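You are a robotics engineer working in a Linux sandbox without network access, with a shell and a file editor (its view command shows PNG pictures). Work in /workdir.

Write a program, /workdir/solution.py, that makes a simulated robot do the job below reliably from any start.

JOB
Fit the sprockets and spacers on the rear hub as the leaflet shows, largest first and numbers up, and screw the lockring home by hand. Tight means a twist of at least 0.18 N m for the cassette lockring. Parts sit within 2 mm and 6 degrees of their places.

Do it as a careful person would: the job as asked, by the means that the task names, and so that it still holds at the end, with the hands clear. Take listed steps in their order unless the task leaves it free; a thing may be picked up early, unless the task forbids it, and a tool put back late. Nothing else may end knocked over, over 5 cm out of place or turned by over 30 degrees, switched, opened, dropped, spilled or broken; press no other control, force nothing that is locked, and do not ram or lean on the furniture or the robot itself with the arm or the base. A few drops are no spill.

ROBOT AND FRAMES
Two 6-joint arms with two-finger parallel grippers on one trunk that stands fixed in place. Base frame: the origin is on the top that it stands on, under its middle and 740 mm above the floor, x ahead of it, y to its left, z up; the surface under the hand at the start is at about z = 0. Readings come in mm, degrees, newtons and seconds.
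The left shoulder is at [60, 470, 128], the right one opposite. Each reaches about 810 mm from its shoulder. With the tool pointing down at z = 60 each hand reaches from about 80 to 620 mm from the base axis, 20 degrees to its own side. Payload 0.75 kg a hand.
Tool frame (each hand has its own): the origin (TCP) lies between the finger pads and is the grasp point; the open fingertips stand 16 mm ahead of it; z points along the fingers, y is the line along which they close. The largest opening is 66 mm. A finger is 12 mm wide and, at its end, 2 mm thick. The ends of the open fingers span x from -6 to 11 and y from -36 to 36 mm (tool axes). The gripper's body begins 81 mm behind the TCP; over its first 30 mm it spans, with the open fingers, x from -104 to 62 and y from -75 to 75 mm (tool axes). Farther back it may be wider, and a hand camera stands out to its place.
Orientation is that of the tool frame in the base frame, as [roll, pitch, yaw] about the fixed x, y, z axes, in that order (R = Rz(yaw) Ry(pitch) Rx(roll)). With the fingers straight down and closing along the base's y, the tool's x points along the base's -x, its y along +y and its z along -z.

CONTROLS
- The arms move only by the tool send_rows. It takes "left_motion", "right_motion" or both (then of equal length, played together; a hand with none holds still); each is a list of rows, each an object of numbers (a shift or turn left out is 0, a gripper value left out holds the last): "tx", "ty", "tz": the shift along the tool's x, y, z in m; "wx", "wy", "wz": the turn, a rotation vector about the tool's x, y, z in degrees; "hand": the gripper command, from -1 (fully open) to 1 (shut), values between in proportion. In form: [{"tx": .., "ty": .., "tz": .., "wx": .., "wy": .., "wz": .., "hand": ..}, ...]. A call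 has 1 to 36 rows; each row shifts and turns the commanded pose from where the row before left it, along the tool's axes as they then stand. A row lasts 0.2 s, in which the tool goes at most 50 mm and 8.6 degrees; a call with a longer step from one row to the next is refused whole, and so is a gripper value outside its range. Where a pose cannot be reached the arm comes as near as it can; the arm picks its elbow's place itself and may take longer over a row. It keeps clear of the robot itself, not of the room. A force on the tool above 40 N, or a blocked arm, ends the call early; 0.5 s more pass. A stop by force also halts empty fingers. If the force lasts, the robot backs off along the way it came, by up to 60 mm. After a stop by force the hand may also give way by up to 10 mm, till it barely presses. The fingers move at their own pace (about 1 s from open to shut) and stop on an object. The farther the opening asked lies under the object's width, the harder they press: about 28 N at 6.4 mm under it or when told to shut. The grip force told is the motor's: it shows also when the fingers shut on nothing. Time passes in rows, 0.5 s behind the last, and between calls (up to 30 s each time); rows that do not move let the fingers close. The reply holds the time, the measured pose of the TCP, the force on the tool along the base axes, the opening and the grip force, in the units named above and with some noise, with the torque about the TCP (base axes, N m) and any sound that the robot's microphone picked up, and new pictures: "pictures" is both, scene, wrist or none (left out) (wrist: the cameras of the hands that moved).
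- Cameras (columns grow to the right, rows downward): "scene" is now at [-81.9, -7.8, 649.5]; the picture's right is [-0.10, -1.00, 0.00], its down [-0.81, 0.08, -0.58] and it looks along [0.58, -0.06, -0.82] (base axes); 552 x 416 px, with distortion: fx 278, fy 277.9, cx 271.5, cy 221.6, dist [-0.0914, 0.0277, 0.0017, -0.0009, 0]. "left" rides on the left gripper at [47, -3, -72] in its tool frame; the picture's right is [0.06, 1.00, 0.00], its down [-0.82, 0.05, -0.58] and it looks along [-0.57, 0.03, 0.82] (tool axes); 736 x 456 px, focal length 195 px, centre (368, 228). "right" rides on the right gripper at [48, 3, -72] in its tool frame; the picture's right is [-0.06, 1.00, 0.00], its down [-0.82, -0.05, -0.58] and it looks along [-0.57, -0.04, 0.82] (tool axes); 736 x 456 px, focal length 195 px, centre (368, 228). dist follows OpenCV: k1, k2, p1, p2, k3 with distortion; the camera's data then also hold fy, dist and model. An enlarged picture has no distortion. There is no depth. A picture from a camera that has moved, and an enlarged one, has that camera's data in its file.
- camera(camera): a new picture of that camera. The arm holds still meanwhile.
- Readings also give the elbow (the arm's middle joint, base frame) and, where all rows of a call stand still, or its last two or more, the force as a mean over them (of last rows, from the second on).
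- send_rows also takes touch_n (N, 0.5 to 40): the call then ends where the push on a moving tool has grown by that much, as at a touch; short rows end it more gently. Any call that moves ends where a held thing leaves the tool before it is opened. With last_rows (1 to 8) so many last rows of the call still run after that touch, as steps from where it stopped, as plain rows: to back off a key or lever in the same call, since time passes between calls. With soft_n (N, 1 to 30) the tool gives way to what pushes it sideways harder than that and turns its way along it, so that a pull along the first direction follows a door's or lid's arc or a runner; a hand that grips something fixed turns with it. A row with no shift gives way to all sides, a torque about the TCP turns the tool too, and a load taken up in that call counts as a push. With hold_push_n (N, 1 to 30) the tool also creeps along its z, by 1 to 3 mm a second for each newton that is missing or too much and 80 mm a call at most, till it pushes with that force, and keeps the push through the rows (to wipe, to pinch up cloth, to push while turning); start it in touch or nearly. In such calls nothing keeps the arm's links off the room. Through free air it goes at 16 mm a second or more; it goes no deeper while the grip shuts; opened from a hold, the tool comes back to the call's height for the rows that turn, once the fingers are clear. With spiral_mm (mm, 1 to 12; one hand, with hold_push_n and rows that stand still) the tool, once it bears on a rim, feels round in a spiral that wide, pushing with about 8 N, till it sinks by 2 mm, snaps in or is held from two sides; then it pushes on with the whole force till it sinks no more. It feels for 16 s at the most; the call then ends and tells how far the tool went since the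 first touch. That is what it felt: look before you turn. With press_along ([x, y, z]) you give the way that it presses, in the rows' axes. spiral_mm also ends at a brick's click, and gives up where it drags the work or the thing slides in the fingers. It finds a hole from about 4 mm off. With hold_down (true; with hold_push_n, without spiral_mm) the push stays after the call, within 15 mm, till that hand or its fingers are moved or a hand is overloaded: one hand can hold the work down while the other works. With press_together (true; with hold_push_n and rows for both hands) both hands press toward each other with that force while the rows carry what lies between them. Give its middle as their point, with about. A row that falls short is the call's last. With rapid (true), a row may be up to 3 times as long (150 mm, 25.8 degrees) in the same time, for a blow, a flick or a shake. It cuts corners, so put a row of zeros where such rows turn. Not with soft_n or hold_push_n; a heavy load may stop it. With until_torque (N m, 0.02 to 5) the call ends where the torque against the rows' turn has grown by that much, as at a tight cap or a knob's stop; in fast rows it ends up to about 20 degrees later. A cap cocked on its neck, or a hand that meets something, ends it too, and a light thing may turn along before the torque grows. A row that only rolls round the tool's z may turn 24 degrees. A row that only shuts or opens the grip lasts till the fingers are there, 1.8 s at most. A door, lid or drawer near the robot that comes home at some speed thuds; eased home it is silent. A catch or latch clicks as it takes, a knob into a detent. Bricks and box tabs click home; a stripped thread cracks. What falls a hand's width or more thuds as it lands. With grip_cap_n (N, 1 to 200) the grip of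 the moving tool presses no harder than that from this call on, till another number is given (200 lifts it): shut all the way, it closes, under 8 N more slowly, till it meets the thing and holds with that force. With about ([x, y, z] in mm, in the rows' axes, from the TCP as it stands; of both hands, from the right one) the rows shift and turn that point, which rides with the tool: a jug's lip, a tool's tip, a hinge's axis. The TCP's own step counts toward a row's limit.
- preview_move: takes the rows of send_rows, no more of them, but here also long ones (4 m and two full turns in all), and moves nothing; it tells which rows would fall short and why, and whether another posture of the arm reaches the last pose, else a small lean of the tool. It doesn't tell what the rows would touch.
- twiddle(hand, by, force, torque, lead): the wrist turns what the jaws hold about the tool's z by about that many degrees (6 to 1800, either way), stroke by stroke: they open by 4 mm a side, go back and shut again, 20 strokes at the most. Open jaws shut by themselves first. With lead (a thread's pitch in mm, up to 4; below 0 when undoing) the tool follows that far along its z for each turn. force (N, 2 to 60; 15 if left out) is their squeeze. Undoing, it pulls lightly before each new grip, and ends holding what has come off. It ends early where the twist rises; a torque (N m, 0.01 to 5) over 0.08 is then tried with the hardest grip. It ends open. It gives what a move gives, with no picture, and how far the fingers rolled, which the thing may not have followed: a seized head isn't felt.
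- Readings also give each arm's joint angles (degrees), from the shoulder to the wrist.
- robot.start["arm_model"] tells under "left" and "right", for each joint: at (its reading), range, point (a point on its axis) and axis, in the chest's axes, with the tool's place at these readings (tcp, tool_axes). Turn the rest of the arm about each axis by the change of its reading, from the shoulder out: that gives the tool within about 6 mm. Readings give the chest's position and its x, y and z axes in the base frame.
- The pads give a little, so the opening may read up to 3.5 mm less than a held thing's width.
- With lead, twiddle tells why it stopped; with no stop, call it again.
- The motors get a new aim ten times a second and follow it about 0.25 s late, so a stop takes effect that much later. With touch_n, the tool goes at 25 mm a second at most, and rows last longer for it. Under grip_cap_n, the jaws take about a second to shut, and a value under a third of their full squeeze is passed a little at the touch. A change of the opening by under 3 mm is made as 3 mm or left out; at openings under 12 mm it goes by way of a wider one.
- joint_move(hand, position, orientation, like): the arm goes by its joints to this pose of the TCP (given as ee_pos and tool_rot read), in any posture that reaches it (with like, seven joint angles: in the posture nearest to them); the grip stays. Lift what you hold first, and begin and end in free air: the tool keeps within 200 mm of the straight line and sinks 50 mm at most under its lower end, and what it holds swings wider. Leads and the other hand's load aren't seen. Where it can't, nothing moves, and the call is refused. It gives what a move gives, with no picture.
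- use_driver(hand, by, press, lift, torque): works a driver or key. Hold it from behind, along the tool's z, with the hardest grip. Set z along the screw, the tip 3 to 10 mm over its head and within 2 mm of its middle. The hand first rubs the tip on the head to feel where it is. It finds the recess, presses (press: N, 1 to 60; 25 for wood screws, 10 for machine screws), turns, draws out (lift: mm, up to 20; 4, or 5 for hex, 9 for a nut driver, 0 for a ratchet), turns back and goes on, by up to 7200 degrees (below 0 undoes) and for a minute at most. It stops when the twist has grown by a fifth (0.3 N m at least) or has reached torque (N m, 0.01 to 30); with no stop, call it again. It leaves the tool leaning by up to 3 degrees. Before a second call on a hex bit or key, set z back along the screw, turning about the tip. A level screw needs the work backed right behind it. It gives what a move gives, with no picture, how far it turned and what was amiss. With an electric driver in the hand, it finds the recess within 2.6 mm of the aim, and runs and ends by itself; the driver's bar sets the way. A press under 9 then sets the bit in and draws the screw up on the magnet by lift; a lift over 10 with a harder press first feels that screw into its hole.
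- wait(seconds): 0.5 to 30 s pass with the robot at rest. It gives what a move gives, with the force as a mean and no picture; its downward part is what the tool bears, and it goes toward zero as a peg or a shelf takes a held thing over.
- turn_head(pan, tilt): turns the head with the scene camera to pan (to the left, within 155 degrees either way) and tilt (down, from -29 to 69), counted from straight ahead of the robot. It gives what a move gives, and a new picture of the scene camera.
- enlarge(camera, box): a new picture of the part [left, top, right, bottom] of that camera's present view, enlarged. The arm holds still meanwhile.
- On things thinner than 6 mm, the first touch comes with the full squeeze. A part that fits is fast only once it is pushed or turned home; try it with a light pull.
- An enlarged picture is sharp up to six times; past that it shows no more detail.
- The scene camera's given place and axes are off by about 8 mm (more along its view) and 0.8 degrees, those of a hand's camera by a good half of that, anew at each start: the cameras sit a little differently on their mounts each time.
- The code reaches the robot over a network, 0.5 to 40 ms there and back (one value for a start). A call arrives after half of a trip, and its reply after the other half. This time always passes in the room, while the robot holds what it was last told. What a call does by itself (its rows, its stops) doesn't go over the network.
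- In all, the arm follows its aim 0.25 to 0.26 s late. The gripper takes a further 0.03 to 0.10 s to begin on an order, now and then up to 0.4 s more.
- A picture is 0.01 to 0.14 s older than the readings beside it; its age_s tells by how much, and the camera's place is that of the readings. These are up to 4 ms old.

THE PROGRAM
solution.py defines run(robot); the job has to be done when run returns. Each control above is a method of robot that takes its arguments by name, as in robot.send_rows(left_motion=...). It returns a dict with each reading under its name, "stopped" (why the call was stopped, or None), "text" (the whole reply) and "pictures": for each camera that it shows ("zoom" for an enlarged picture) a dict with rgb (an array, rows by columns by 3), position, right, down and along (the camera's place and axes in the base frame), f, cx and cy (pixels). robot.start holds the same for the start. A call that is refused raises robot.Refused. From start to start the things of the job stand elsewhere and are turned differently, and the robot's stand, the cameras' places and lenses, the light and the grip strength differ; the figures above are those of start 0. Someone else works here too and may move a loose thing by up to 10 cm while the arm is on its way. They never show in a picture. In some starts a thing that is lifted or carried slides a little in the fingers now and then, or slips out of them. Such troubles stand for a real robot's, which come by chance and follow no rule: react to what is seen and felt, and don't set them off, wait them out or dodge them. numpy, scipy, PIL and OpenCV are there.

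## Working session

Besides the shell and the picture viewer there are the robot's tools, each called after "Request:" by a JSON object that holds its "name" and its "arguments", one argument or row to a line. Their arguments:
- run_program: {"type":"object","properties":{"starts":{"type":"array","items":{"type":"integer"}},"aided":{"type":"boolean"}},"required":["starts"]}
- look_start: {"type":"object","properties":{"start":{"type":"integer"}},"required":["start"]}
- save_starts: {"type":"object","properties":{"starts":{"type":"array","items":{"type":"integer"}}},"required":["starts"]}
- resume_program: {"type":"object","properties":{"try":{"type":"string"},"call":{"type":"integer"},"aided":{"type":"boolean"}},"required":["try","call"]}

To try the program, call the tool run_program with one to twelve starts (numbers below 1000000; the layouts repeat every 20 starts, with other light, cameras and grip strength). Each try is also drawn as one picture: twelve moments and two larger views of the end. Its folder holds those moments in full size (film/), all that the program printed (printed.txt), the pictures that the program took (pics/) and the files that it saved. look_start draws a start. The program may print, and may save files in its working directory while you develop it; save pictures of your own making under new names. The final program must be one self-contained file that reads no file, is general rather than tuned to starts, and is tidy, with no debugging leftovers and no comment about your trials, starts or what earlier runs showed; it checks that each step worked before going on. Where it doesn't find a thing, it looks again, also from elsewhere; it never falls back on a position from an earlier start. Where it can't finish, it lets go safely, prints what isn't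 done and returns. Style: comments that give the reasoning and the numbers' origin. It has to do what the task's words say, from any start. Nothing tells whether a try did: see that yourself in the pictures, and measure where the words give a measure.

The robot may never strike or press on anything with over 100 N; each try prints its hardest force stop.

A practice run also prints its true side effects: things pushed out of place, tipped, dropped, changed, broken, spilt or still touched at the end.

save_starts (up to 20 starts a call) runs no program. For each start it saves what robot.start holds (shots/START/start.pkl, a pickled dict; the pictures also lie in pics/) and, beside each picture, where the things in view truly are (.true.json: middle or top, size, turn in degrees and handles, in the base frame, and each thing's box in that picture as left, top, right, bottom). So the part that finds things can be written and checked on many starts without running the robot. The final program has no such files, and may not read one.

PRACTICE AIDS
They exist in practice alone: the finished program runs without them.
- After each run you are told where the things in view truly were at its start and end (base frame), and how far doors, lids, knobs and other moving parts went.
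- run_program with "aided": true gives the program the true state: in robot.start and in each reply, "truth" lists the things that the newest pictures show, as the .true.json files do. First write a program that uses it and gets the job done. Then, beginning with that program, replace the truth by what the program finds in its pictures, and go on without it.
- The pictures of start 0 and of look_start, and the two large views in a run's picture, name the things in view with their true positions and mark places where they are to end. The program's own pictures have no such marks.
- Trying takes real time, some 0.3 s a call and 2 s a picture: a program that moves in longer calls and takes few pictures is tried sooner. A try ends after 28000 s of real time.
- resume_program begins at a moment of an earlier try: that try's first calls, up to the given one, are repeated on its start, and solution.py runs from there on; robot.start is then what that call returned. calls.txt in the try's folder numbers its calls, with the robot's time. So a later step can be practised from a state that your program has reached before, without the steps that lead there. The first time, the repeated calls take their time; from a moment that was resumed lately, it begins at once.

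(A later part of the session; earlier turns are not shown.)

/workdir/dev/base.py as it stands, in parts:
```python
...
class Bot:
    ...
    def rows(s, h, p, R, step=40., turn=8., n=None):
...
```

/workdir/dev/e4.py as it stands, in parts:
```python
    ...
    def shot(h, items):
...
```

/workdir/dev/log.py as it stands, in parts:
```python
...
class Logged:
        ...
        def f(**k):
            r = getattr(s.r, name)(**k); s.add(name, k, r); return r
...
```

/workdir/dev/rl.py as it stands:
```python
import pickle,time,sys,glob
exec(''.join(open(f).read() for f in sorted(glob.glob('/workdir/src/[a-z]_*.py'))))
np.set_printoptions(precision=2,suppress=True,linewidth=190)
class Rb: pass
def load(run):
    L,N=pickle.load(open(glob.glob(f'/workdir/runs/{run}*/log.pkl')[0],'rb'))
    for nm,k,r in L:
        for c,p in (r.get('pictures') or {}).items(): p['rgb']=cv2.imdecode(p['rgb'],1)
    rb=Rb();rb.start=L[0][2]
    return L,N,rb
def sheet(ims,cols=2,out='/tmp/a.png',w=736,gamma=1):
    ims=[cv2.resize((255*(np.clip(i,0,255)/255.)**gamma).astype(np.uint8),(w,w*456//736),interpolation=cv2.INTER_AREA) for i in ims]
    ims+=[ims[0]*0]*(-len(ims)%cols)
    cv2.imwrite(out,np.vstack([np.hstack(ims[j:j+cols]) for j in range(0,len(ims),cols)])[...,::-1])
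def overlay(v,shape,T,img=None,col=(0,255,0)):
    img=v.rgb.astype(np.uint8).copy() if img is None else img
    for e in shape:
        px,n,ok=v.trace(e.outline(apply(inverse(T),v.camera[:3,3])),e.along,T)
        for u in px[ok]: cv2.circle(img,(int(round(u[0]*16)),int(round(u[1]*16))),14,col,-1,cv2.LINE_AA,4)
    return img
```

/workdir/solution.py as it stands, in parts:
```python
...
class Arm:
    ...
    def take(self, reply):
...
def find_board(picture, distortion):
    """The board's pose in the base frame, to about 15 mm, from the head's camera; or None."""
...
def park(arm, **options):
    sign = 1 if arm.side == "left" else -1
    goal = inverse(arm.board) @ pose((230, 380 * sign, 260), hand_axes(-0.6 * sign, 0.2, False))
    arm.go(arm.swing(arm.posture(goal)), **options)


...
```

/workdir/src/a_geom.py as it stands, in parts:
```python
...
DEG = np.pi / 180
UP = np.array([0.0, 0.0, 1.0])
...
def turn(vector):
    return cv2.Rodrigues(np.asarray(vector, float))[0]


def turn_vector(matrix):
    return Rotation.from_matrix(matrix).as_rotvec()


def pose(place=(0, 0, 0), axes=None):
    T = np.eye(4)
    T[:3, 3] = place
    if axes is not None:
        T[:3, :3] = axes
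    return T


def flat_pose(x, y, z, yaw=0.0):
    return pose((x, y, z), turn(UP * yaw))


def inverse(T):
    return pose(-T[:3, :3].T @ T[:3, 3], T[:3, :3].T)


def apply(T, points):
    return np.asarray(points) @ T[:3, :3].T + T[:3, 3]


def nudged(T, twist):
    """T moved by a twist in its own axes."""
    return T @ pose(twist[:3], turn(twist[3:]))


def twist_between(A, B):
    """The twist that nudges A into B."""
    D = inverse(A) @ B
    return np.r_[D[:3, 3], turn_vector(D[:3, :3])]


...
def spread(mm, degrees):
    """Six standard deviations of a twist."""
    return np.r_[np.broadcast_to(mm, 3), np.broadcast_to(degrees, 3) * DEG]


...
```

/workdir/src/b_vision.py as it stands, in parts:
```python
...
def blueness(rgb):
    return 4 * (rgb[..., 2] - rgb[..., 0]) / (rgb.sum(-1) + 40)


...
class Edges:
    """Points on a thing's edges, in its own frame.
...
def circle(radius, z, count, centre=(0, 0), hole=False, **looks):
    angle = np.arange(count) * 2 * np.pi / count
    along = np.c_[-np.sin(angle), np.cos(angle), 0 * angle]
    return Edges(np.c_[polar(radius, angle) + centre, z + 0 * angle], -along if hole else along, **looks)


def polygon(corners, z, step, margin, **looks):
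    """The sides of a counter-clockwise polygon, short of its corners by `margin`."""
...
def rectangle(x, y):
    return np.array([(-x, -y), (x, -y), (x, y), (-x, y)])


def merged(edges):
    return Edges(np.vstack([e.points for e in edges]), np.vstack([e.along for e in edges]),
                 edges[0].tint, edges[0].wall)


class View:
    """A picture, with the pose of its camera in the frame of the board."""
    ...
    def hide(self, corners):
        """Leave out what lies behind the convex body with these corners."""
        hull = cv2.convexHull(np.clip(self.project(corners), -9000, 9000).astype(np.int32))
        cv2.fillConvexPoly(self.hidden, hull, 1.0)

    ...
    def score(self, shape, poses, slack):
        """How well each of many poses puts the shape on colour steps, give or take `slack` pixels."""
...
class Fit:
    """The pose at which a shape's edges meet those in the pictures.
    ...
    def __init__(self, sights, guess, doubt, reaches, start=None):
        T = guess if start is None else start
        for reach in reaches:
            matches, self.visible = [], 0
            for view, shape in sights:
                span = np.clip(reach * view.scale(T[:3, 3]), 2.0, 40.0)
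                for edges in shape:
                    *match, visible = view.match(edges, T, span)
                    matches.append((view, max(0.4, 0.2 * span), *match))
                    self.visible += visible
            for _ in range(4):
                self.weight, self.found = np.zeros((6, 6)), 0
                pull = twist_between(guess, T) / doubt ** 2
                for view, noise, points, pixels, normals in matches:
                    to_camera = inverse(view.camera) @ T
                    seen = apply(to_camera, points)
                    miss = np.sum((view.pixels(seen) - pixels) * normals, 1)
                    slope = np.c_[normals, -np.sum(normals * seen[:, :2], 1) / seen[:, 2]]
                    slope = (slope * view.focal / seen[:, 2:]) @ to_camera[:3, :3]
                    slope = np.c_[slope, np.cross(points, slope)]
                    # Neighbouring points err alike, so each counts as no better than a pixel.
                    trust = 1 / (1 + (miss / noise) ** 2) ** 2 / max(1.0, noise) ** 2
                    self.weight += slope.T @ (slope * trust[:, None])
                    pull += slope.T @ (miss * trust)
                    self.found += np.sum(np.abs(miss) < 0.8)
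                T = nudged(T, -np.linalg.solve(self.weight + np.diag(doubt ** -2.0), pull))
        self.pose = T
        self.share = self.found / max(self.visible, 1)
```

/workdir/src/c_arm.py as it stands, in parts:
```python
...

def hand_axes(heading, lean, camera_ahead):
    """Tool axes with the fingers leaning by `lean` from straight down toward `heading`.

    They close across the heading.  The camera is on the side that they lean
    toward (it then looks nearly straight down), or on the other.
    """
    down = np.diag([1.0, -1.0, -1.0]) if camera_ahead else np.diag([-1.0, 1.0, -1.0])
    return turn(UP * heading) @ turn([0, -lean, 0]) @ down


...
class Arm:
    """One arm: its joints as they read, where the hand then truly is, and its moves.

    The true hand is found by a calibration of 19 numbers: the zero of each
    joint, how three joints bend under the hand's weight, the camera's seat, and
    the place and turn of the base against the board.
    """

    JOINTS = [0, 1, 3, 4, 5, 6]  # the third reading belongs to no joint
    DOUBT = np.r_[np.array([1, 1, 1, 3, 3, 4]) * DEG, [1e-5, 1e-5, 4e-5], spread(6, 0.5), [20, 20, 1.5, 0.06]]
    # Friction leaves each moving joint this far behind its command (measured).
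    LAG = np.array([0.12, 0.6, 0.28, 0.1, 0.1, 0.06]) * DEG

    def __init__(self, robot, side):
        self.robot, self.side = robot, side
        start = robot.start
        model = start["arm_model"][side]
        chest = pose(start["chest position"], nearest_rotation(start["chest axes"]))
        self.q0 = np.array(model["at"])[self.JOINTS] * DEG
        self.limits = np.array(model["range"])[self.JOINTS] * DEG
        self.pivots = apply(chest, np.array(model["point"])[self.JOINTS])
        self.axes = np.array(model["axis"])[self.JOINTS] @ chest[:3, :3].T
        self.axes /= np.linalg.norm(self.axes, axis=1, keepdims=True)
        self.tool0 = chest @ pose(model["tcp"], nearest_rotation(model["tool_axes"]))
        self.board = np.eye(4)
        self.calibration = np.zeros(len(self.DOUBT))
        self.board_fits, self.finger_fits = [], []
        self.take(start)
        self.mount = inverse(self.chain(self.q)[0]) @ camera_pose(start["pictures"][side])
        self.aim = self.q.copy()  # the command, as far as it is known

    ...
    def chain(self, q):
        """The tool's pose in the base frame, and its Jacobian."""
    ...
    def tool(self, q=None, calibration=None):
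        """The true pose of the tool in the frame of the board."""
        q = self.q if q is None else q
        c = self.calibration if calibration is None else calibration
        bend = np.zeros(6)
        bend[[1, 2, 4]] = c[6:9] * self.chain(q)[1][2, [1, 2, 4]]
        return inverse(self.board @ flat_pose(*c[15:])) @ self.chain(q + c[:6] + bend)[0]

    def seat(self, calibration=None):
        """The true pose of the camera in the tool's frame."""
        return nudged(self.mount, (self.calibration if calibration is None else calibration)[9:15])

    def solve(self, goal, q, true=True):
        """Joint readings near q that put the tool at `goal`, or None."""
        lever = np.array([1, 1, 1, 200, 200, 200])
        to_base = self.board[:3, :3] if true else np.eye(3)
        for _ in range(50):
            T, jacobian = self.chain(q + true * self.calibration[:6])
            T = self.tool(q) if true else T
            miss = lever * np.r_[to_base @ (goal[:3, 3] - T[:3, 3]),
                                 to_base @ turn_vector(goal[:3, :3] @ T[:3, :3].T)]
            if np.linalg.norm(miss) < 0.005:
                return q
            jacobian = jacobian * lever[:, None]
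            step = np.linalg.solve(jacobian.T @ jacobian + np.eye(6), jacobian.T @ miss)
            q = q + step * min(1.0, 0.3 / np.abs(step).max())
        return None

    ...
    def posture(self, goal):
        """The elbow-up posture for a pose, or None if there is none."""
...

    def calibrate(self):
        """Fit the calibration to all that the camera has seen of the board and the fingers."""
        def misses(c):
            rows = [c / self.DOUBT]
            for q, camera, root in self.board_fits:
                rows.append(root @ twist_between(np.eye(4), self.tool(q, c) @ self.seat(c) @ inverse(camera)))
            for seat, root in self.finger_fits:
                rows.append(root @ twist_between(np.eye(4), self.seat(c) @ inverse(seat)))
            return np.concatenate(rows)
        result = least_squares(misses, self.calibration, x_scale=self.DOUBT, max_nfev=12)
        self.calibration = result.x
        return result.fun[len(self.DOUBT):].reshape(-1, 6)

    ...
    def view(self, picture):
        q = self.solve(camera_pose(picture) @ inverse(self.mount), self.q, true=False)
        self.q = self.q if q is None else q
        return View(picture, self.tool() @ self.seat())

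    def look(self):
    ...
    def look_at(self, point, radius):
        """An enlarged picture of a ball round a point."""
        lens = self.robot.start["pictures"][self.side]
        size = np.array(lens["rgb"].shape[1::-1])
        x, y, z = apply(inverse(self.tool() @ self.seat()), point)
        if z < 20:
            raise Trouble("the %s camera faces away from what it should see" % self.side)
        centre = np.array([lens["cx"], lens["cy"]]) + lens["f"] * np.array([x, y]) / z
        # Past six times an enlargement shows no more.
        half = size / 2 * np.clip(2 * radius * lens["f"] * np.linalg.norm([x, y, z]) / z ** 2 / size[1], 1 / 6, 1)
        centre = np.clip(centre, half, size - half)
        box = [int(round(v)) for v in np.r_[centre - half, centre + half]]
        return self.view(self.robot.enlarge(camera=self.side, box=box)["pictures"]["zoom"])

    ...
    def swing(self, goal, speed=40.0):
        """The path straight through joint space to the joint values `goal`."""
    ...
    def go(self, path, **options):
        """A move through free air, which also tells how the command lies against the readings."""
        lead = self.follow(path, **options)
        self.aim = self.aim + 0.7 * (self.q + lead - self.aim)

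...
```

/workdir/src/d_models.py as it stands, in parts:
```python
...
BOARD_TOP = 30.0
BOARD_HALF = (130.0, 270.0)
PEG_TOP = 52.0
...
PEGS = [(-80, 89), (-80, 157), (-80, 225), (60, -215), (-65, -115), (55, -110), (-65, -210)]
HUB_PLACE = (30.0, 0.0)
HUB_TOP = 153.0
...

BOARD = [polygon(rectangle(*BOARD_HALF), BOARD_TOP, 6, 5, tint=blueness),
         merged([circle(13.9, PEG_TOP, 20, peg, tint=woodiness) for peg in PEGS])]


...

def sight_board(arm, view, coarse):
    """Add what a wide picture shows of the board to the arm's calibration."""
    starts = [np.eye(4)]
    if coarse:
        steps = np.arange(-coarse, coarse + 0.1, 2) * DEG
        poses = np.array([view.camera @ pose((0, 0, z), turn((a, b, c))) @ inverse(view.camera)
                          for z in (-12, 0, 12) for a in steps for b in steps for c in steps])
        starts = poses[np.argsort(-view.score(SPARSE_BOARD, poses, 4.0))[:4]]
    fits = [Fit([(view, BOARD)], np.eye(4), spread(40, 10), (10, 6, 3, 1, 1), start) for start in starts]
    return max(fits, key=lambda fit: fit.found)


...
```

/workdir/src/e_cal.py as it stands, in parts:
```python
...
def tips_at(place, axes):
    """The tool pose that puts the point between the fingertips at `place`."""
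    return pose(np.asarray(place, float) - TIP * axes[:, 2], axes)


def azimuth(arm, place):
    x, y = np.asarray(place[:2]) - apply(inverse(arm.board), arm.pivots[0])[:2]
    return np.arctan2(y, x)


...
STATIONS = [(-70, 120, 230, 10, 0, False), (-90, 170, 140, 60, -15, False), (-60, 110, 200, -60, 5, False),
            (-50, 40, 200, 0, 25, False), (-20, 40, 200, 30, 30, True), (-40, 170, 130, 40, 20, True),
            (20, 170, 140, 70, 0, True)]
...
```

View /tmp/a.png

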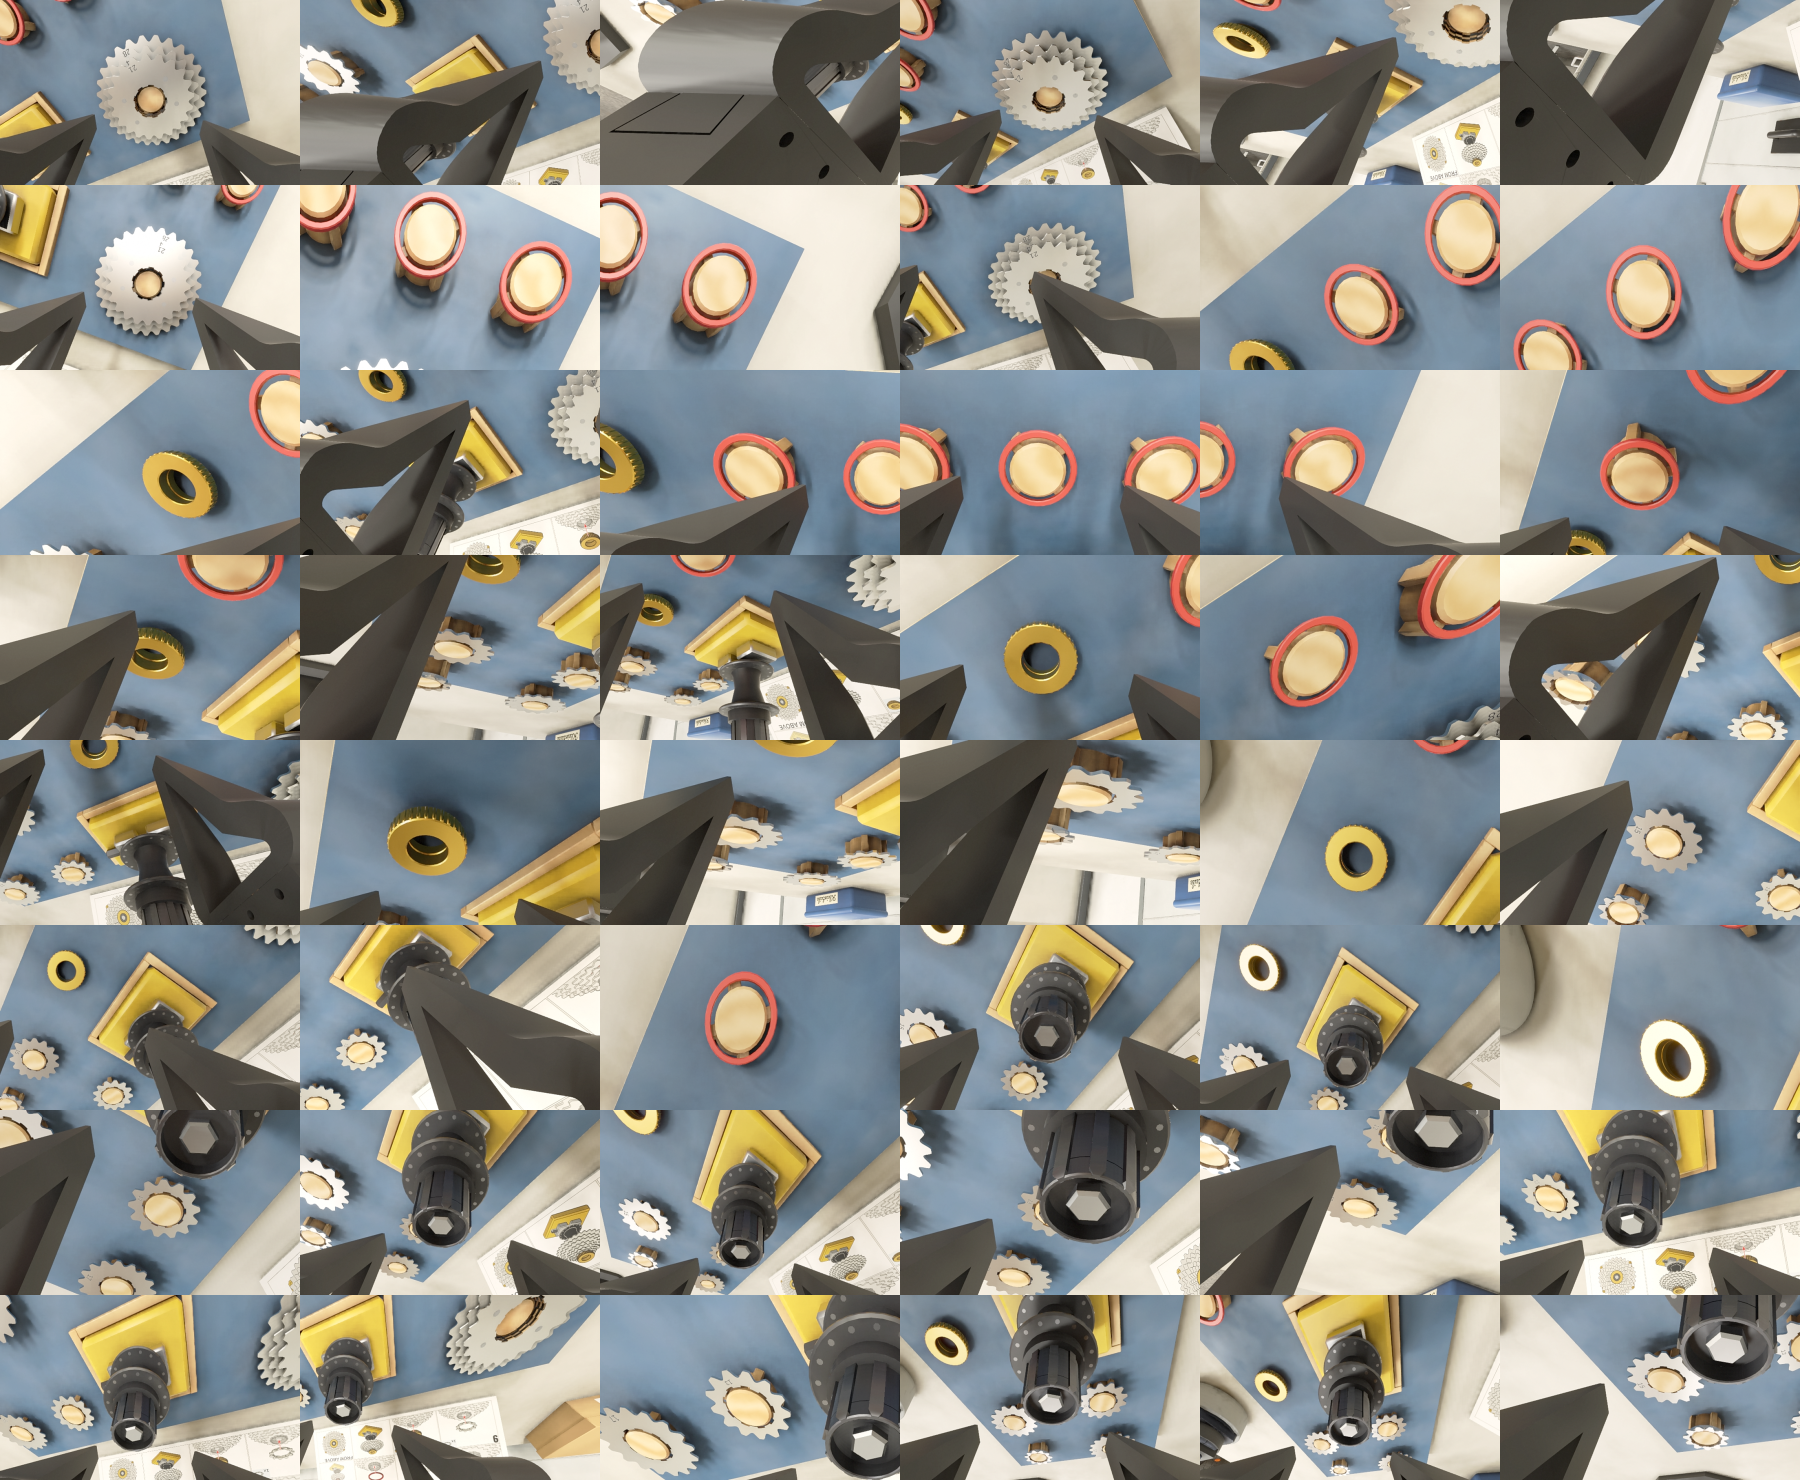

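```bash
cd /workdir && python3 - <<'E'
import re
s=open('src/c_arm.py').read()
s=s.replace('''    The true hand is found by a calibration of 19 numbers: the zero of each
    joint, how three joints bend under the hand's weight, the camera's seat, and
    the place and turn of the base against the board.
''','''    The true hand is found by a calibration of 16 numbers: the zero of each joint,
    the camera's seat, and the place and turn of the board against the base.
''')
s=s.replace("np.array([1, 1, 1, 3, 3, 4]) * DEG, [1e-5, 1e-5, 4e-5], spread(6, 0.5), [20, 20, 1.5, 0.06]]","np.array([1, 1, 1, 3, 3, 4]) * DEG, spread((4, 4, 8), 0.5), [20, 20, 1.5, 0.06]]")
s=s.replace('''        bend = np.zeros(6)
        bend[[1, 2, 4]] = c[6:9] * self.chain(q)[1][2, [1, 2, 4]]
        return inverse(self.board @ flat_pose(*c[15:])) @ self.chain(q + c[:6] + bend)[0]
''','''        return inverse(self.board @ flat_pose(*c[12:])) @ self.chain(q + c[:6])[0]
''')
s=s.replace("calibration)[9:15])","calibration)[6:12])")
s=s.replace('''        to_base = self.board[:3, :3] if true else np.eye(3)
        for _ in range(50):
            T, jacobian = self.chain(q + true * self.calibration[:6])
            T = self.tool(q) if true else T
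            miss = lever * np.r_[to_base @ (goal[:3, 3] - T[:3, 3]),
                                 to_base @ turn_vector(goal[:3, :3] @ T[:3, :3].T)]
''','''        if true:
            goal = self.board @ flat_pose(*self.calibration[12:]) @ goal
        for _ in range(50):
            T, jacobian = self.chain(q + true * self.calibration[:6])
            miss = lever * np.r_[goal[:3, 3] - T[:3, 3], turn_vector(goal[:3, :3] @ T[:3, :3].T)]
''')
s=s.replace('''        self.mount = inverse(''','''        self.lens = {key: start["pictures"][side][key] for key in ("f", "cx", "cy")}
        self.lens["size"] = np.array(start["pictures"][side]["rgb"].shape[1::-1])
        self.mount = inverse(''')
s=s.replace('''        lens = self.robot.start["pictures"][self.side]
        size = np.array(lens["rgb"].shape[1::-1])
''','''        lens, size = self.lens, self.lens["size"]
''')
s=s.replace('''        return View(picture, self.tool() @ self.seat())
''','''        return self.view_from(picture, self.q, self.opening)

    def view_from(self, picture, q, opening):
        view = View(picture, self.tool(q) @ self.seat())
        for side in (-1, 1):
            for body in FINGER_BODIES:
                view.hide(apply(self.tool(q), (body + [0, opening / 2, 0]) * [1, side, 1]))
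        return view
''')
s=s.replace('''def hand_axes(''','''# A finger in the tool's frame, with y counted from its pad: two convex bodies round it.
FINGER_BODIES = [
    np.array([(9, -1, 17), (-2.5, -1, 17), (9, 3, 17), (-2.5, 3, 17),
              (19, 2, -35), (-21, 2, -35), (19, 26, -35), (-21, 26, -35)]),
    np.array([(x, y, z) for x in (-24, 24) for y in (-8, 47) for z in (-35, -62)])]


def finger_edges(opening):
    """The fingers' outlines as the hand's camera sees them (measured in enlarged pictures)."""
    points, along = [], []
    for a, b, steps in (((14.46, 15.71, -15), (8.31, 2.02, 16), np.linspace(0, 0.9, 16)),
                        ((8.31, 0, 16), (-1.68, 0, 16), np.linspace(0.25, 0.75, 5)),
                        ((-1.68, 0, 16), (-12.52, 2.99, -15), np.linspace(0.1, 1, 12))):
        way = np.subtract(b, a)
        for side in (-1, 1):
            points += [(a + way * t + [0, opening / 2, 0]) * [1, side, 1] for t in steps]
            along += [way * [side, 1, side]] * len(steps)
    return Edges(points, np.array(along), darkness)


def hand_axes(''',1)
open('src/c_arm.py','w').write(s)
s=open('src/d_models.py').read()
s=s.replace('''BOARD = [polygon(rectangle(*BOARD_HALF), BOARD_TOP, 6, 5, tint=blueness),
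         merged([circle(13.9, PEG_TOP, 20, peg, tint=woodiness) for peg in PEGS])]
''','''MAT = polygon(rectangle(129.6, 269.6) + (0.3, 0), BOARD_TOP, 5, 5, tint=blueness)
FRAME = polygon(rectangle(49.15, 59.15) + HUB_PLACE, 37.8, 4, 3, tint=lambda rgb: -blueness(rgb))
ROUGH_BOARD = [polygon(rectangle(*BOARD_HALF), BOARD_TOP, 18, 5, tint=blueness),
               merged([circle(13.9, PEG_TOP, 7, peg, tint=woodiness) for peg in PEGS])]
''')
s=s[:s.index('def sight_board')]+'''def fit_board(view, search):
    """Fit the mat and the vise's frame, first trying turns of the camera up to `search` degrees."""
    eye = view.camera[:3, 3]
    far = np.sum(np.cross(FRAME.along, UP) * (eye - FRAME.points), 1) < 0  # the near sides show their foot
    shape = [MAT, Edges(FRAME.points[far], FRAME.along[far], FRAME.tint)]
    view.hide([(HUB_PLACE[0] + x, HUB_PLACE[1] + y, z) for x in (-32, 32) for y in (-32, 32) for z in (40, HUB_TOP)])
    if not search:
        return Fit([(view, shape)], np.eye(4), spread(40, 10), (2, 1, 1))
    steps = np.arange(-search, search + 0.1, 2) * DEG
    poses = np.array([view.camera @ pose((0, 0, z), turn((a, b, c))) @ inverse(view.camera)
                      for z in (-12, 0, 12) for a in steps for b in steps for c in steps])
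    starts = poses[np.argsort(-view.score(ROUGH_BOARD, poses, 4.0))[:4]]
    fits = [Fit([(view, shape)], np.eye(4), spread(40, 10), (10, 6, 3, 1, 1), start) for start in starts]
    return max(fits, key=lambda fit: fit.found)
'''
open('src/d_models.py','w').write(s)
s=open('src/b_vision.py').read()
s=s.replace('''        self.share = self.found / max(self.visible, 1)
''','''        self.share = self.found / max(self.visible, 1)
        values, vectors = np.linalg.eigh(self.weight)
        self.root = np.sqrt(np.maximum(values, 0))[:, None] * vectors.T
''')
open('src/b_vision.py','w').write(s)
s=open('src/e_cal.py').read()
s=s[:s.index('def calibrate')]+'''def sight(arm, shot, search):
    """What a picture tells of the camera's pose against the board."""
    view = arm.view_from(*shot)
    fit = fit_board(view, search)
    return shot[1], inverse(fit.pose) @ view.camera, fit.root, fit


def refine(arm, shots):
    """Fit all pictures again from where the calibration now puts them, and the fingers too."""
    for reaches in ((3, 2, 1, 1), (1, 1)):
        arm.board_fits = [sight(arm, shot, 0)[:3] for shot in shots]
        fit = Fit([(View(picture, arm.seat()), [finger_edges(opening)]) for picture, _, opening in shots],
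                  np.eye(4), spread(2, 1), reaches)
        arm.finger_fits = [(inverse(fit.pose) @ arm.seat(), fit.root / np.sqrt(len(shots)))]
        misses = arm.calibrate()
        print('fingers', fit.found, '%.2f' % fit.share, twist_between(np.eye(4), fit.pose) / spread(1, 1), np.linalg.norm(misses, axis=1))


def calibrate(arm):
    sign = 1 if arm.side == "left" else -1
    shots = []
    for (x, y, z, heading, lean, ahead), opening in zip(STATIONS, (66, 66, 50, 34, 20, 44, 66)):
        place = (x, y * sign, z)
        q = arm.posture(tips_at(place, hand_axes(azimuth(arm, place) + sign * heading * DEG, lean * DEG, ahead)))
        if q is None:
            print('no posture', place)
            continue
        arm.go(arm.swing(q), hand=1 - opening / 33)
        picture = arm.robot.camera(camera=arm.side)["pictures"][arm.side]
        arm.view(picture)
        shots.append((picture, arm.q, arm.opening))
        *found, fit = sight(arm, shots[-1], (8, 6, 4, 4, 2, 2, 2)[len(arm.board_fits)])
        arm.board_fits.append(found)
        misses = arm.calibrate()
        print(arm.side, fit.found, '%.2f' % fit.share, np.linalg.norm(misses, axis=1))
    refine(arm, shots)
'''
open('src/e_cal.py','w').write(s)
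E
cat > dev/t3.py <<'E'
exec(open('/workdir/dev/rl.py').read())
ims=[]
for run in ('011_start0','011_start4','009_start0','009_start4'):
    L,N,rb=load(run)
    for i,t,c in N:
        if t!='cal': continue
        a=Arm(rb,c['side']);a.board=c['board']
        pics=[r['pictures'][a.side] for nm,k,r in L if nm=='camera' and k['camera']==a.side]
        shots=[(p,f[0],66.) for f,p in zip(c['fits'],pics)];t0=time.time()
        for sh,s in zip(shots,(8,6,4,4,2,2,2)):
            *f,fit=sight(a,sh,s);a.board_fits.append(f);m=a.calibrate();print('%d %.2f'%(fit.found,fit.share),end=' | ')
        print(np.linalg.norm(m,axis=1))
        c=a.calibration;print(c[:6]/DEG,c[6:9],c[9:12]/DEG,c[12:15],c[15]/DEG)
        refine(a,shots)
        c=a.calibration;print(c[:6]/DEG,c[6:9],c[9:12]/DEG,c[12:15],c[15]/DEG,time.time()-t0)
        for i,t,k in N:
            if t=='fingers' and k['side']==a.side:
                v=View(L[i][2]['pictures']['zoom'],a.seat());f=Fit([(v,[finger_edges(k['o'])])],np.eye(4),spread(1,.1),(1.5,1,.5));print('   zoom',k['o'],'%.2f'%f.share,f.pose[:3,3])
                if k['o']<40 and k['o']>25: ims.append(overlay(v,[finger_edges(k['o'])],np.eye(4)))
sheet(ims,w=600,gamma=.6)
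E
python3 dev/t3.py
```

```text
172 0.91 | 149 0.94 | 170 0.96 | 140 0.89 | 278 0.97 | 114 0.98 | 225 0.98 | [1.82 2.93 1.4  1.35 4.11 3.92 2.36]
[-0.14 -0.21 -0.16  0.41  3.45 -3.07] [-2.23 -5.33 12.47] [ 0.36 -0.21 -0.06] [-10.15   3.46   1.1 ] 0.2181932796601058
fingers 416 0.90 [ 0.89 -0.94 -0.04  0.38  0.02  0.06] [2.9  3.37 2.25 2.33 5.2  3.51 3.65 3.01]
fingers 417 0.90 [ 0.15 -0.08 -0.04  0.51  0.18  0.09] [2.86 2.82 1.91 2.15 4.37 3.42 3.51 2.68]
[-0.16 -0.3  -0.14  0.54  3.42 -3.08] [-1.13 -4.38 12.83] [ 0.57 -0.39 -0.07] [-10.55   2.75   1.39] 0.18210051048986983 1.3084805011749268
   zoom 66.1 0.75 [ 0.06 -0.17  0.53]
   zoom 50.1 0.78 [ 0.   -0.13  0.57]
   zoom 33.9 0.85 [ 0.11 -0.14  0.25]
   zoom 19.9 0.79 [ 0.05 -0.14  0.34]
180 0.97 | 157 1.00 | 158 0.94 | 153 0.99 | 240 0.98 | 117 0.99 | 202 0.99 | [2.   1.83 1.35 2.5  3.96 4.1  4.69]
[ 0.38  0.04 -0.47 -3.4  -1.28  6.28] [-0.94 -0.81  4.5 ] [-0.06 -0.23 -0.03] [13.34 -1.98  0.79] -0.8397051406755859
fingers 434 0.94 [-0.38  0.28  0.87 -0.17 -0.03 -0.33] [2.12 2.67 1.33 2.22 4.28 3.77 4.89 2.23]
fingers 433 0.94 [-0.21  0.07  0.53 -0.17  0.   -0.03] [2.12 2.68 1.31 2.2  4.29 3.79 4.86 2.22]
[ 0.38 -0.07 -0.38 -3.41 -1.3   5.97] [-1.03 -0.79  4.12] [-0.08 -0.35  0.24] [13.19 -2.29  1.38] -0.8271538174185614 1.2056028842926025
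   zoom 66.1 0.91 [-0.3   0.08  0.88]
   zoom 50.1 0.76 [-0.35  0.1   0.98]
   zoom 33.9 0.80 [-0.22  0.12  0.63]
   zoom 19.9 0.80 [-0.25  0.13  0.69]
175 0.92 | 157 1.00 | 167 0.99 | 133 0.85 | 234 0.97 | 138 0.99 | 179 0.94 | [1.35 0.87 1.   1.31 0.83 1.05 2.34]
[-0.02  0.25 -0.76 -0.32 -0.13 -1.01] [ 1.89 -1.64 -7.31] [-0.34 -0.17 -0.13] [-4.65  8.41  1.21] 0.08870514927509267
fingers 427 0.92 [ 1.51 -0.76 -0.12  0.24  0.   -0.  ] [3.98 4.95 2.14 2.31 2.94 2.29 2.71 5.17]
fingers 426 0.92 [ 0.63 -0.08 -0.69  0.33  0.24  0.08] [4.04 4.94 2.01 2.32 2.93 2.27 2.78 5.17]
[-0.03  0.21 -0.83 -0.23 -0.08 -1.01] [ 2.82 -0.12 -7.29] [-0.07 -0.34 -0.12] [-5.    8.    2.07] 0.04801181559532103 1.1941230297088623
   zoom 66.0 0.89 [ 0.61 -0.16 -0.32]
   zoom 50.0 0.88 [ 0.58 -0.15 -0.3 ]
   zoom 34.0 0.88 [ 0.44 -0.16 -0.08]
   zoom 20.0 0.91 [ 0.25 -0.17  0.27]
196 0.98 | 158 1.00 | 162 1.00 | 145 0.96 | 277 0.98 | 133 0.99 | 168 0.95 | [1.69 1.64 1.91 1.94 2.45 2.55 3.43]
[-0.32  0.16  0.22  1.2   0.33  0.76] [  6.7    0.73 -10.85] [-0.39  1.02  0.62] [-11.22   9.34  -0.95] 0.14011678606627168
fingers 450 0.97 [ 0.51  0.38 -1.12 -0.14  0.04 -0.06] [2.16 1.86 2.18 1.82 2.33 2.86 3.36 2.11]
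fingers 449 0.97 [ 0.32  0.11 -0.88 -0.19  0.04 -0.04] [2.15 1.82 2.09 1.76 2.31 2.83 3.48 2.18]
[-0.33  0.2   0.17  1.22  0.31  0.72] [  6.39   0.81 -10.49] [-0.34  1.05  0.66] [-11.18   9.85  -1.29] 0.14529692761024546 1.1929104328155518
   zoom 66.0 0.96 [ 0.19  0.1  -0.16]
   zoom 50.0 0.94 [ 0.19  0.09 -0.19]
   zoom 34.0 0.91 [0.09 0.09 0.08]
   zoom 20.0 0.86 [0.01 0.08 0.21]Traceback (most recent call last):
  File "/workdir/dev/t3.py", line 9, in <module>
    shots=[(p,f[0],66.) for f,p in zip(c['fits'],pics)];t0=time.time()
                                       ~^^^^^^^^
KeyError: 'fits'
```

```bash
cd /workdir && cat > dev/log.py <<'E'


import pickle, time, traceback, base64
np.set_printoptions(precision=2, suppress=True, linewidth=170)
class Logged:
    def __init__(s, robot):
        s.r = robot; s.start = robot.start; s.Refused = robot.Refused; s.log = []; s.truth = {}; s.add('start', {}, robot.start); s.notes = []
    def add(s, name, k, r):
        r = dict(r)
        for t in r.get('truth') or []: s.truth[t['name'] + ('' if 'spacer' not in t['name'] else str(sum(1 for u in r['truth'][:r['truth'].index(t)] if 'spacer' in u['name'])))] = t
        if r.get('pictures'): r['pictures'] = {c: dict(p, rgb=cv2.imencode('.png', np.ascontiguousarray(p['rgb']))[1]) for c, p in r['pictures'].items()}
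        s.log.append((name, k, r))
    def __getattr__(s, name):
        def f(**k):
            r = getattr(s.r, name)(**k); s.add(name, k, r); return r
        return f
    def note(s, tag, **k): s.notes.append((len(s.log) - 1, tag, k))
    def keep(s, tag, arms, **k):
        s.note('state', name=tag, arms=pickle.dumps([{n: v for n, v in a.__dict__.items() if n not in ('robot', 'reply')} for a in arms]), more=pickle.dumps(k))
    def restore(s):
        st = pickle.loads(base64.b64decode(STATE)); arms = []
        for d in pickle.loads(st['arms']):
            a = Arm.__new__(Arm); a.__dict__.update(d); a.robot = s; a.take(s.start); arms.append(a)
        return arms, pickle.loads(st['more'])
    def save(s): pickle.dump((s.log, s.notes), open('log.pkl', 'wb'))
def run(robot):
    r = Logged(robot)
    try: experiment(r)
    except Exception: print(traceback.format_exc()[-1500:])
    finally: r.save()
def fmt(T): return '[%.2f %.2f %.2f | %.1f %.1f %.1f]' % (*T[:3, 3], *(turn_vector(T[:3, :3]) / DEG))
E
cat > build.sh <<'E'
#!/bin/bash
# build.sh xN [run state-name]
cd /workdir; cat src/[a-z]_*.py dev/log.py dev/$1.py > solution.py
if [ -n "$2" ]; then python3 - $2 $3 <<'P'
import sys,pickle,glob,base64
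d=glob.glob('/workdir/runs/%s*'%sys.argv[1])[0]
L,N=pickle.load(open(d+'/log.pkl','rb'))
i,t,k=[n for n in N if n[1]=='state' and n[2]['name']==sys.argv[2]][-1]
open('/workdir/solution.py','a').write('\nSTATE = %r\n'%base64.b64encode(pickle.dumps(k)))
print(d,'own call',i,'of',len(L)-1, 'clock', L[i][2].get('clock'))
P
fi
python3 -m py_compile solution.py
E
cat > dev/x3.py <<'E'
def experiment(robot):
    m, board = find_board(robot.start['pictures']['scene'], robot.start['pictures']['scene']['dist'])
    L, R = Arm(robot, 'left'), Arm(robot, 'right')
    for a in (L, R): a.board = board; park(a)
    for a in (L, R):
        calibrate(a); c = a.calibration
        print(c[:6]/DEG,c[6:9],c[9:12]/DEG,c[12:15],c[15]/DEG)
        park(a)
    robot.keep('cal', (L, R))
E
./build.sh x3; head -5 runs/011_start0/calls.txt; python3 - <<'E'
import json
for s in range(20):
    t=json.load(open(f'/workdir/shots/{s}/pics/000_scene.true.json'))['things']
    print(s,[(x['centre'][:2]) for x in t if 'board' in x['name']],end='; ')
E
```

```text
1 4.1 s send_rows
2 7.5 s send_rows
3 11.0 s send_rows
4 11.0 s camera
5 14.7 s send_rows
0 [[340.0, 20.0]]; 1 [[290.0, 70.0]]; 2 [[240.0, 20.0]]; 3 [[240.0, 20.0]]; 4 [[240.0, 20.0]]; 5 [[240.0, 20.0]]; 6 [[340.0, 70.0]]; 7 [[240.0, 20.0]]; 8 [[240.0, 70.0]]; 9 [[290.0, 20.0]]; 10 [[240.0, 20.0]]; 11 [[240.0, 70.0]]; 12 [[290.0, 70.0]]; 13 [[240.0, 20.0]]; 14 [[240.0, 20.0]]; 15 [[340.0, 20.0]]; 16 [[340.0, 20.0]]; 17 [[240.0, 20.0]]; 18 [[240.0, 20.0]]; 19 [[240.0, 20.0]]; 
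```

Request:
{"name": "run_program", "arguments": {
  "starts": [0,4],
  "aided": true
}}

```text
start 0: the program ran to its end; ended at 81 s after 32 calls; force stops 0; side effects: none; picture: runs/012_start0/film.png
truly, at the start (base frame, mm): sprocket cluster middle [385.0, 195.0, 54.0], turned -90.0 degrees; spacer ring middle [260.0, 245.0, 50.0], turned -90.0 degrees; seventeen-tooth sprocket middle [400.0, -195.0, 49.0], turned -90.0 degrees; spacer ring middle [260.0, 177.0, 50.0], turned -90.0 degrees; fifteen-tooth sprocket middle [275.0, -95.0, 49.0], turned -90.0 degrees; spacer ring middle [260.0, 109.0, 50.0], turned -90.0 degrees; thirteen-tooth sprocket middle [395.0, -90.0, 49.0], turned -90.0 degrees; collared sprocket middle [275.0, -190.0, 51.0], turned -90.0 degrees; cassette lockring middle [258.0, 20.0, 37.0], turned -90.0 degrees; rear hub middle [370.0, 20.0, 92.0], turned -90.0 degrees; cassette work board middle [340.0, 20.0, 26.0], turned -90.0 degrees; cassette leaflet middle [609.0, 77.0, 133.0], turned -84.0 degrees
truly, at the end (base frame, mm): sprocket cluster middle [385.0, 195.0, 54.0], turned -90.0 degrees; spacer ring middle [260.0, 245.0, 50.0], turned -90.0 degrees; seventeen-tooth sprocket middle [400.0, -195.0, 49.0], turned -90.0 degrees; spacer ring middle [260.0, 177.0, 50.0], turned -90.0 degrees; fifteen-tooth sprocket middle [275.0, -95.0, 49.0], turned -90.0 degrees; spacer ring middle [260.0, 109.0, 50.0], turned -90.0 degrees; thirteen-tooth sprocket middle [395.0, -90.0, 49.0], turned -90.0 degrees; collared sprocket middle [275.0, -190.0, 51.0], turned -90.0 degrees; cassette lockring middle [258.0, 20.0, 37.0], turned -90.0 degrees; rear hub middle [370.0, 20.0, 92.0], turned -90.0 degrees
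left 172 0.91 [0.06]
left 144 0.92 [0.94 2.04]
left 158 0.95 [1.24 2.05 0.71]
left 137 0.88 [1.54 2.64 0.55 1.02]
left 227 0.95 [1.85 3.31 0.96 1.57 1.91]
left 107 0.98 [2.69 3.44 1.74 1.99 3.32 3.32]
left 223 0.98 [2.6  3.83 1.24 1.94 3.95 3.8  2.89]
fingers 392 0.85 [ 0.55 -1.16  0.27  0.11 -0.01 -0.1 ] [3.07 3.7  1.93 2.17 5.38 3.48 3.59 2.98]
fingers 391 0.85 [ 0.05 -0.22  0.15  0.25  0.14 -0.13] [3.18 3.29 1.87 2.13 5.28 3.49 3.43 2.87]
[-0.16 -0.25 -0.2   0.52  3.44 -3.23] [-1.31 -4.43 13.  ] [ 0.57 -0.31 -0.13] [-10.31   2.55   1.2 ] 0.13918224394264772
right 180 0.97 [0.16]
right 158 1.00 [0.41 0.5 ]
right 153 0.96 [1.28 0.95 1.03]
right 149 1.00 [1.29 1.28 1.24 0.86]
right 194 0.97 [1.13 1.67 1.37 1.03 1.64]
right 98 0.99 [1.04 1.9  1.5  1.05 2.75 1.63]
right 200 0.98 [1.43 1.88 3.13 1.82 4.12 1.73 4.75]
fingers 410 0.89 [-0.63  0.24  0.93  0.    0.02 -0.22] [1.2  3.4  2.67 1.43 4.34 1.71 5.09 2.51]
fingers 409 0.89 [-0.34  0.08  0.78 -0.05 -0.04  0.02] [1.24 3.42 2.66 1.43 4.51 1.54 5.16 2.45]
[ 0.38 -0.1  -0.41 -3.42 -1.25  6.03] [-1.09 -0.76  4.23] [-0.07 -0.34  0.21] [13.36 -2.44  1.71] -0.8399157764631091

start 4: the program ran to its end; ended at 82 s after 32 calls; force stops 0; side effects: none; picture: runs/012_start4/film.png
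truly, at the start (base frame, mm): sprocket cluster middle [285.0, 195.0, 54.0], turned -90.0 degrees; spacer ring middle [160.0, 245.0, 50.0], turned -90.0 degrees; seventeen-tooth sprocket middle [300.0, -195.0, 49.0], turned -90.0 degrees; spacer ring middle [160.0, 177.0, 50.0], turned -90.0 degrees; fifteen-tooth sprocket middle [175.0, -95.0, 49.0], turned -90.0 degrees; spacer ring middle [160.0, 109.0, 50.0], turned -90.0 degrees; thirteen-tooth sprocket middle [295.0, -90.0, 49.0], turned -90.0 degrees; collared sprocket middle [175.0, -190.0, 51.0], turned -90.0 degrees; cassette lockring middle [158.0, 20.0, 37.0], turned -90.0 degrees; rear hub middle [270.0, 20.0, 92.0], turned -90.0 degrees; cassette work board middle [240.0, 20.0, 26.0], turned -90.0 degrees; cassette leaflet middle [517.0, 79.0, 133.0], turned -85.0 degrees
truly, at the end (base frame, mm): sprocket cluster middle [285.0, 195.0, 54.0], turned -90.0 degrees; spacer ring middle [160.0, 245.0, 50.0], turned -90.0 degrees; seventeen-tooth sprocket middle [300.0, -195.0, 49.0], turned -90.0 degrees; spacer ring middle [160.0, 177.0, 50.0], turned -90.0 degrees; fifteen-tooth sprocket middle [175.0, -95.0, 49.0], turned -90.0 degrees; spacer ring middle [160.0, 109.0, 50.0], turned -90.0 degrees; thirteen-tooth sprocket middle [295.0, -90.0, 49.0], turned -90.0 degrees; collared sprocket middle [175.0, -190.0, 51.0], turned -90.0 degrees; cassette lockring middle [158.0, 20.0, 37.0], turned -90.0 degrees; rear hub middle [270.0, 20.0, 92.0], turned -90.0 degrees; spares tin middle [560.0, -465.0, 28.0], turned -96.0 degrees; abrasives box middle [560.0, 505.0, 35.0], turned -86.0 degrees; cassette work board middle [240.0, 20.0, 26.0], turned -90.0 degrees
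left 178 0.93 [0.08]
left 156 0.99 [0.38 0.2 ]
left 147 1.00 [0.34 0.36 0.49]
left 128 0.89 [0.55 0.37 0.49 0.49]
left 185 0.96 [0.37 0.33 0.51 0.68 0.4 ]
left 125 0.98 [0.53 0.67 0.9  0.97 0.95 1.22]
left 176 0.94 [0.68 0.64 0.82 0.86 0.85 1.49 1.69]
fingers 426 0.92 [ 1.55 -0.83 -0.42  0.12  0.04 -0.1 ] [3.25 4.37 2.31 1.76 2.37 2.7  2.21 5.13]
fingers 425 0.92 [ 0.79 -0.14 -1.11  0.22  0.26 -0.04] [3.26 4.22 2.28 1.81 2.33 2.63 2.18 5.03]
[-0.02  0.17 -0.71 -0.29 -0.16 -0.96] [ 2.9  -0.03 -7.68] [-0.08 -0.37 -0.15] [-4.84  8.52  2.05] 0.08459279021987294
right 196 0.99 [0.15]
right 160 1.00 [0.75 0.73]
right 147 0.99 [1.03 0.97 1.35]
right 131 0.96 [1.28 1.18 1.19 1.35]
right 219 0.97 [1.67 1.14 2.74 1.79 1.67]
right 119 0.98 [2.39 1.24 3.16 2.72 2.21 2.17]
right 167 0.96 [2.14 1.43 2.9  3.14 2.55 2.48 3.4 ]
fingers 434 0.94 [ 0.67  0.5  -1.67 -0.02 -0.08 -0.03] [2.66 1.47 3.08 2.98 2.81 2.67 3.28 2.58]
fingers 435 0.94 [ 0.5   0.16 -1.4  -0.06 -0.07  0.02] [2.62 1.31 3.1  2.97 2.81 2.69 3.44 2.63]
[-0.33  0.09  0.24  1.21  0.41  0.72] [  6.48   0.9  -10.91] [-0.36  1.    0.67] [-11.38   9.13  -0.46] 0.13356130462018445
```

```bash
cd /workdir && python3 - <<'E'
s=open('src/c_arm.py').read()
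s=s.replace("self.board_fits, self.finger_fits = [], []","self.fingers = np.eye(4)  # where the camera finds them, against the calibrated tool\n        self.board_fits = []")
s=s.replace("@ self.chain(q + c[:6])[0]\n","@ self.chain(q + c[:6])[0] @ self.fingers\n")
s=s.replace("        return nudged(self.mount, (self.calibration if calibration is None else calibration)[6:12])","        c = self.calibration if calibration is None else calibration\n        return inverse(self.fingers) @ nudged(self.mount, c[6:12])")
s=s.replace("flat_pose(*self.calibration[12:]) @ goal\n","flat_pose(*self.calibration[12:]) @ goal @ inverse(self.fingers)\n")
s=s.replace('''            for seat, root in self.finger_fits:
                rows.append(root @ twist_between(np.eye(4), self.seat(c) @ inverse(seat)))
''','')
open('src/c_arm.py','w').write(s)
s=open('src/e_cal.py').read()
a=s.index('    for reaches in ((3');b=s.index('def calibrate')
s=s[:a]+'''    arm.board_fits = [sight(arm, shot, 0)[:3] for shot in shots]
    misses = arm.calibrate()
    fit = Fit([(View(picture, arm.seat()), [finger_edges(opening)]) for picture, _, opening in shots],
              np.eye(4), spread((0.3, 0.3, 0.15), 0.05), (3, 2, 1, 1))
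    arm.fingers = fit.pose
    print('fingers', fit.found, '%.2f' % fit.share, twist_between(np.eye(4), fit.pose) / spread(1, 1), np.linalg.norm(misses, axis=1))


'''+s[b:]
open('src/e_cal.py','w').write(s)
E
cat > dev/t4.py <<'E'
exec(open('/workdir/dev/rl.py').read())
L,N,rb=load('012_start0')
a=Arm(rb,'left');b=Arm(rb,'right')
print(a.limits.T/DEG)
for arm,pl in((a,(370,20)),(a,(370,70)),(a,(270,20)),(b,(370,70)),(b,(370,20)),(b,(270,20))):
  for z in (150,175):
    for lean in(0,10,20,30):
        q=arm.solve(tips_at((*pl,z),hand_axes(azimuth(arm,pl),lean*DEG,False)),np.r_[arm.q0[0],0,80*DEG,0,80*DEG,0])
        if q is None: print(arm.side,pl,z,lean,None);continue
        J=arm.chain(q)[1];tip=J[:3]+np.cross(J[3:].T,16*arm.chain(q)[0][:3,2]).T;az=azimuth(arm,pl);r=np.array([np.cos(az),np.sin(az),0])
        if z==150: print(arm.side,pl,z,lean,np.round(q/DEG),'radial',(r@tip*DEG)[[1,2,4]],'z',(tip[2]*DEG)[[1,2,4]])
E
python3 dev/t4.py
```

```text
[[-175. -104.    2. -175. -105. -175.]
 [ 175.   70.  178.  175.  126.  175.]]
left (370, 20) 150 0 [ 55.  45.  32.  -0. 103.  -0.] radial [ 0.38 -2.57 -3.77] z [-9.54 -5.09  0.  ]
left (370, 20) 150 10 [55. 32. 56. -0. 82. -0.] radial [ 0.38 -3.51 -3.71] z [-9.54 -5.88 -0.65]
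left (370, 20) 150 20 [55. 24. 72. -0. 65. -0.] radial [ 0.38 -4.01 -3.54] z [-9.54 -6.5  -1.28]
left (370, 20) 150 30 [55. 17. 85. -0. 48. -0.] radial [ 0.38 -4.32 -3.26] z [-9.54 -7.01 -1.88]
left (370, 20) 175 0 None
left (370, 70) 150 0 [52. 31. 56. -0. 92. -0.] radial [ 0.38 -3.55 -3.77] z [-8.84 -5.23  0.  ]
left (370, 70) 150 10 [52. 22. 71. -0. 76. -0.] radial [ 0.38 -4.06 -3.71] z [-8.84 -5.87 -0.65]
left (370, 70) 150 20 [52. 15. 84. -0. 61. -0.] radial [ 0.38 -4.39 -3.54] z [-8.84 -6.45 -1.28]
left (370, 70) 150 30 [52. 10. 95. -0. 45. -0.] radial [ 0.38 -4.61 -3.26] z [-8.84 -6.94 -1.88]
left (270, 20) 150 0 [65. 29. 60. -0. 91. -0.] radial [ 0.38 -3.7  -3.77] z [-8.67 -5.23  0.  ]
left (270, 20) 150 10 [65. 20. 75. -0. 75. -0.] radial [ 0.38 -4.16 -3.71] z [-8.67 -5.87 -0.65]
left (270, 20) 150 20 [65. 13. 87. -0. 60. -0.] radial [ 0.38 -4.47 -3.54] z [-8.67 -6.44 -1.28]
left (270, 20) 150 30 [65.  8. 98. -0. 45. -0.] radial [ 0.38 -4.66 -3.26] z [-8.67 -6.92 -1.88]
right (370, 70) 150 0 None
right (370, 70) 150 10 None
right (370, 70) 150 20 [60. 45. 35.  0. 80. -0.] radial [ 0.38 -2.59 -3.54] z [-10.87  -6.44  -1.29]
right (370, 70) 150 30 [60. 33. 58.  0. 58. -0.] radial [ 0.38 -3.41 -3.26] z [-10.87  -7.11  -1.88]
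right (370, 70) 175 0 None
right (370, 70) 175 10 None
right (370, 20) 150 0 None
right (370, 20) 150 10 [58. 43. 37.  0. 91. -0.] radial [ 0.38 -2.75 -3.71] z [-10.12  -5.8   -0.65]
right (370, 20) 150 20 [58. 31. 59.  0. 70. -0.] radial [ 0.38 -3.56 -3.54] z [-10.12  -6.52  -1.29]
right (370, 20) 150 30 [58. 24. 74.  0. 52. -0.] radial [ 0.38 -4.   -3.26] z [-10.12  -7.06  -1.88]
right (370, 20) 175 0 None
right (270, 20) 150 0 [67. 39. 42.  0. 98. -0.] radial [ 0.38 -3.01 -3.77] z [-9.3  -5.18  0.  ]
right (270, 20) 150 10 [67. 29. 62.  0. 80. -0.] radial [ 0.38 -3.72 -3.71] z [-9.3  -5.89 -0.65]
right (270, 20) 150 20 [67. 21. 76.  0. 63. -0.] radial [ 0.38 -4.15 -3.54] z [-9.3  -6.49 -1.29]
right (270, 20) 150 30 [67. 15. 88.  0. 47. -0.] radial [ 0.38 -4.43 -3.26] z [-9.3  -6.98 -1.88]
```

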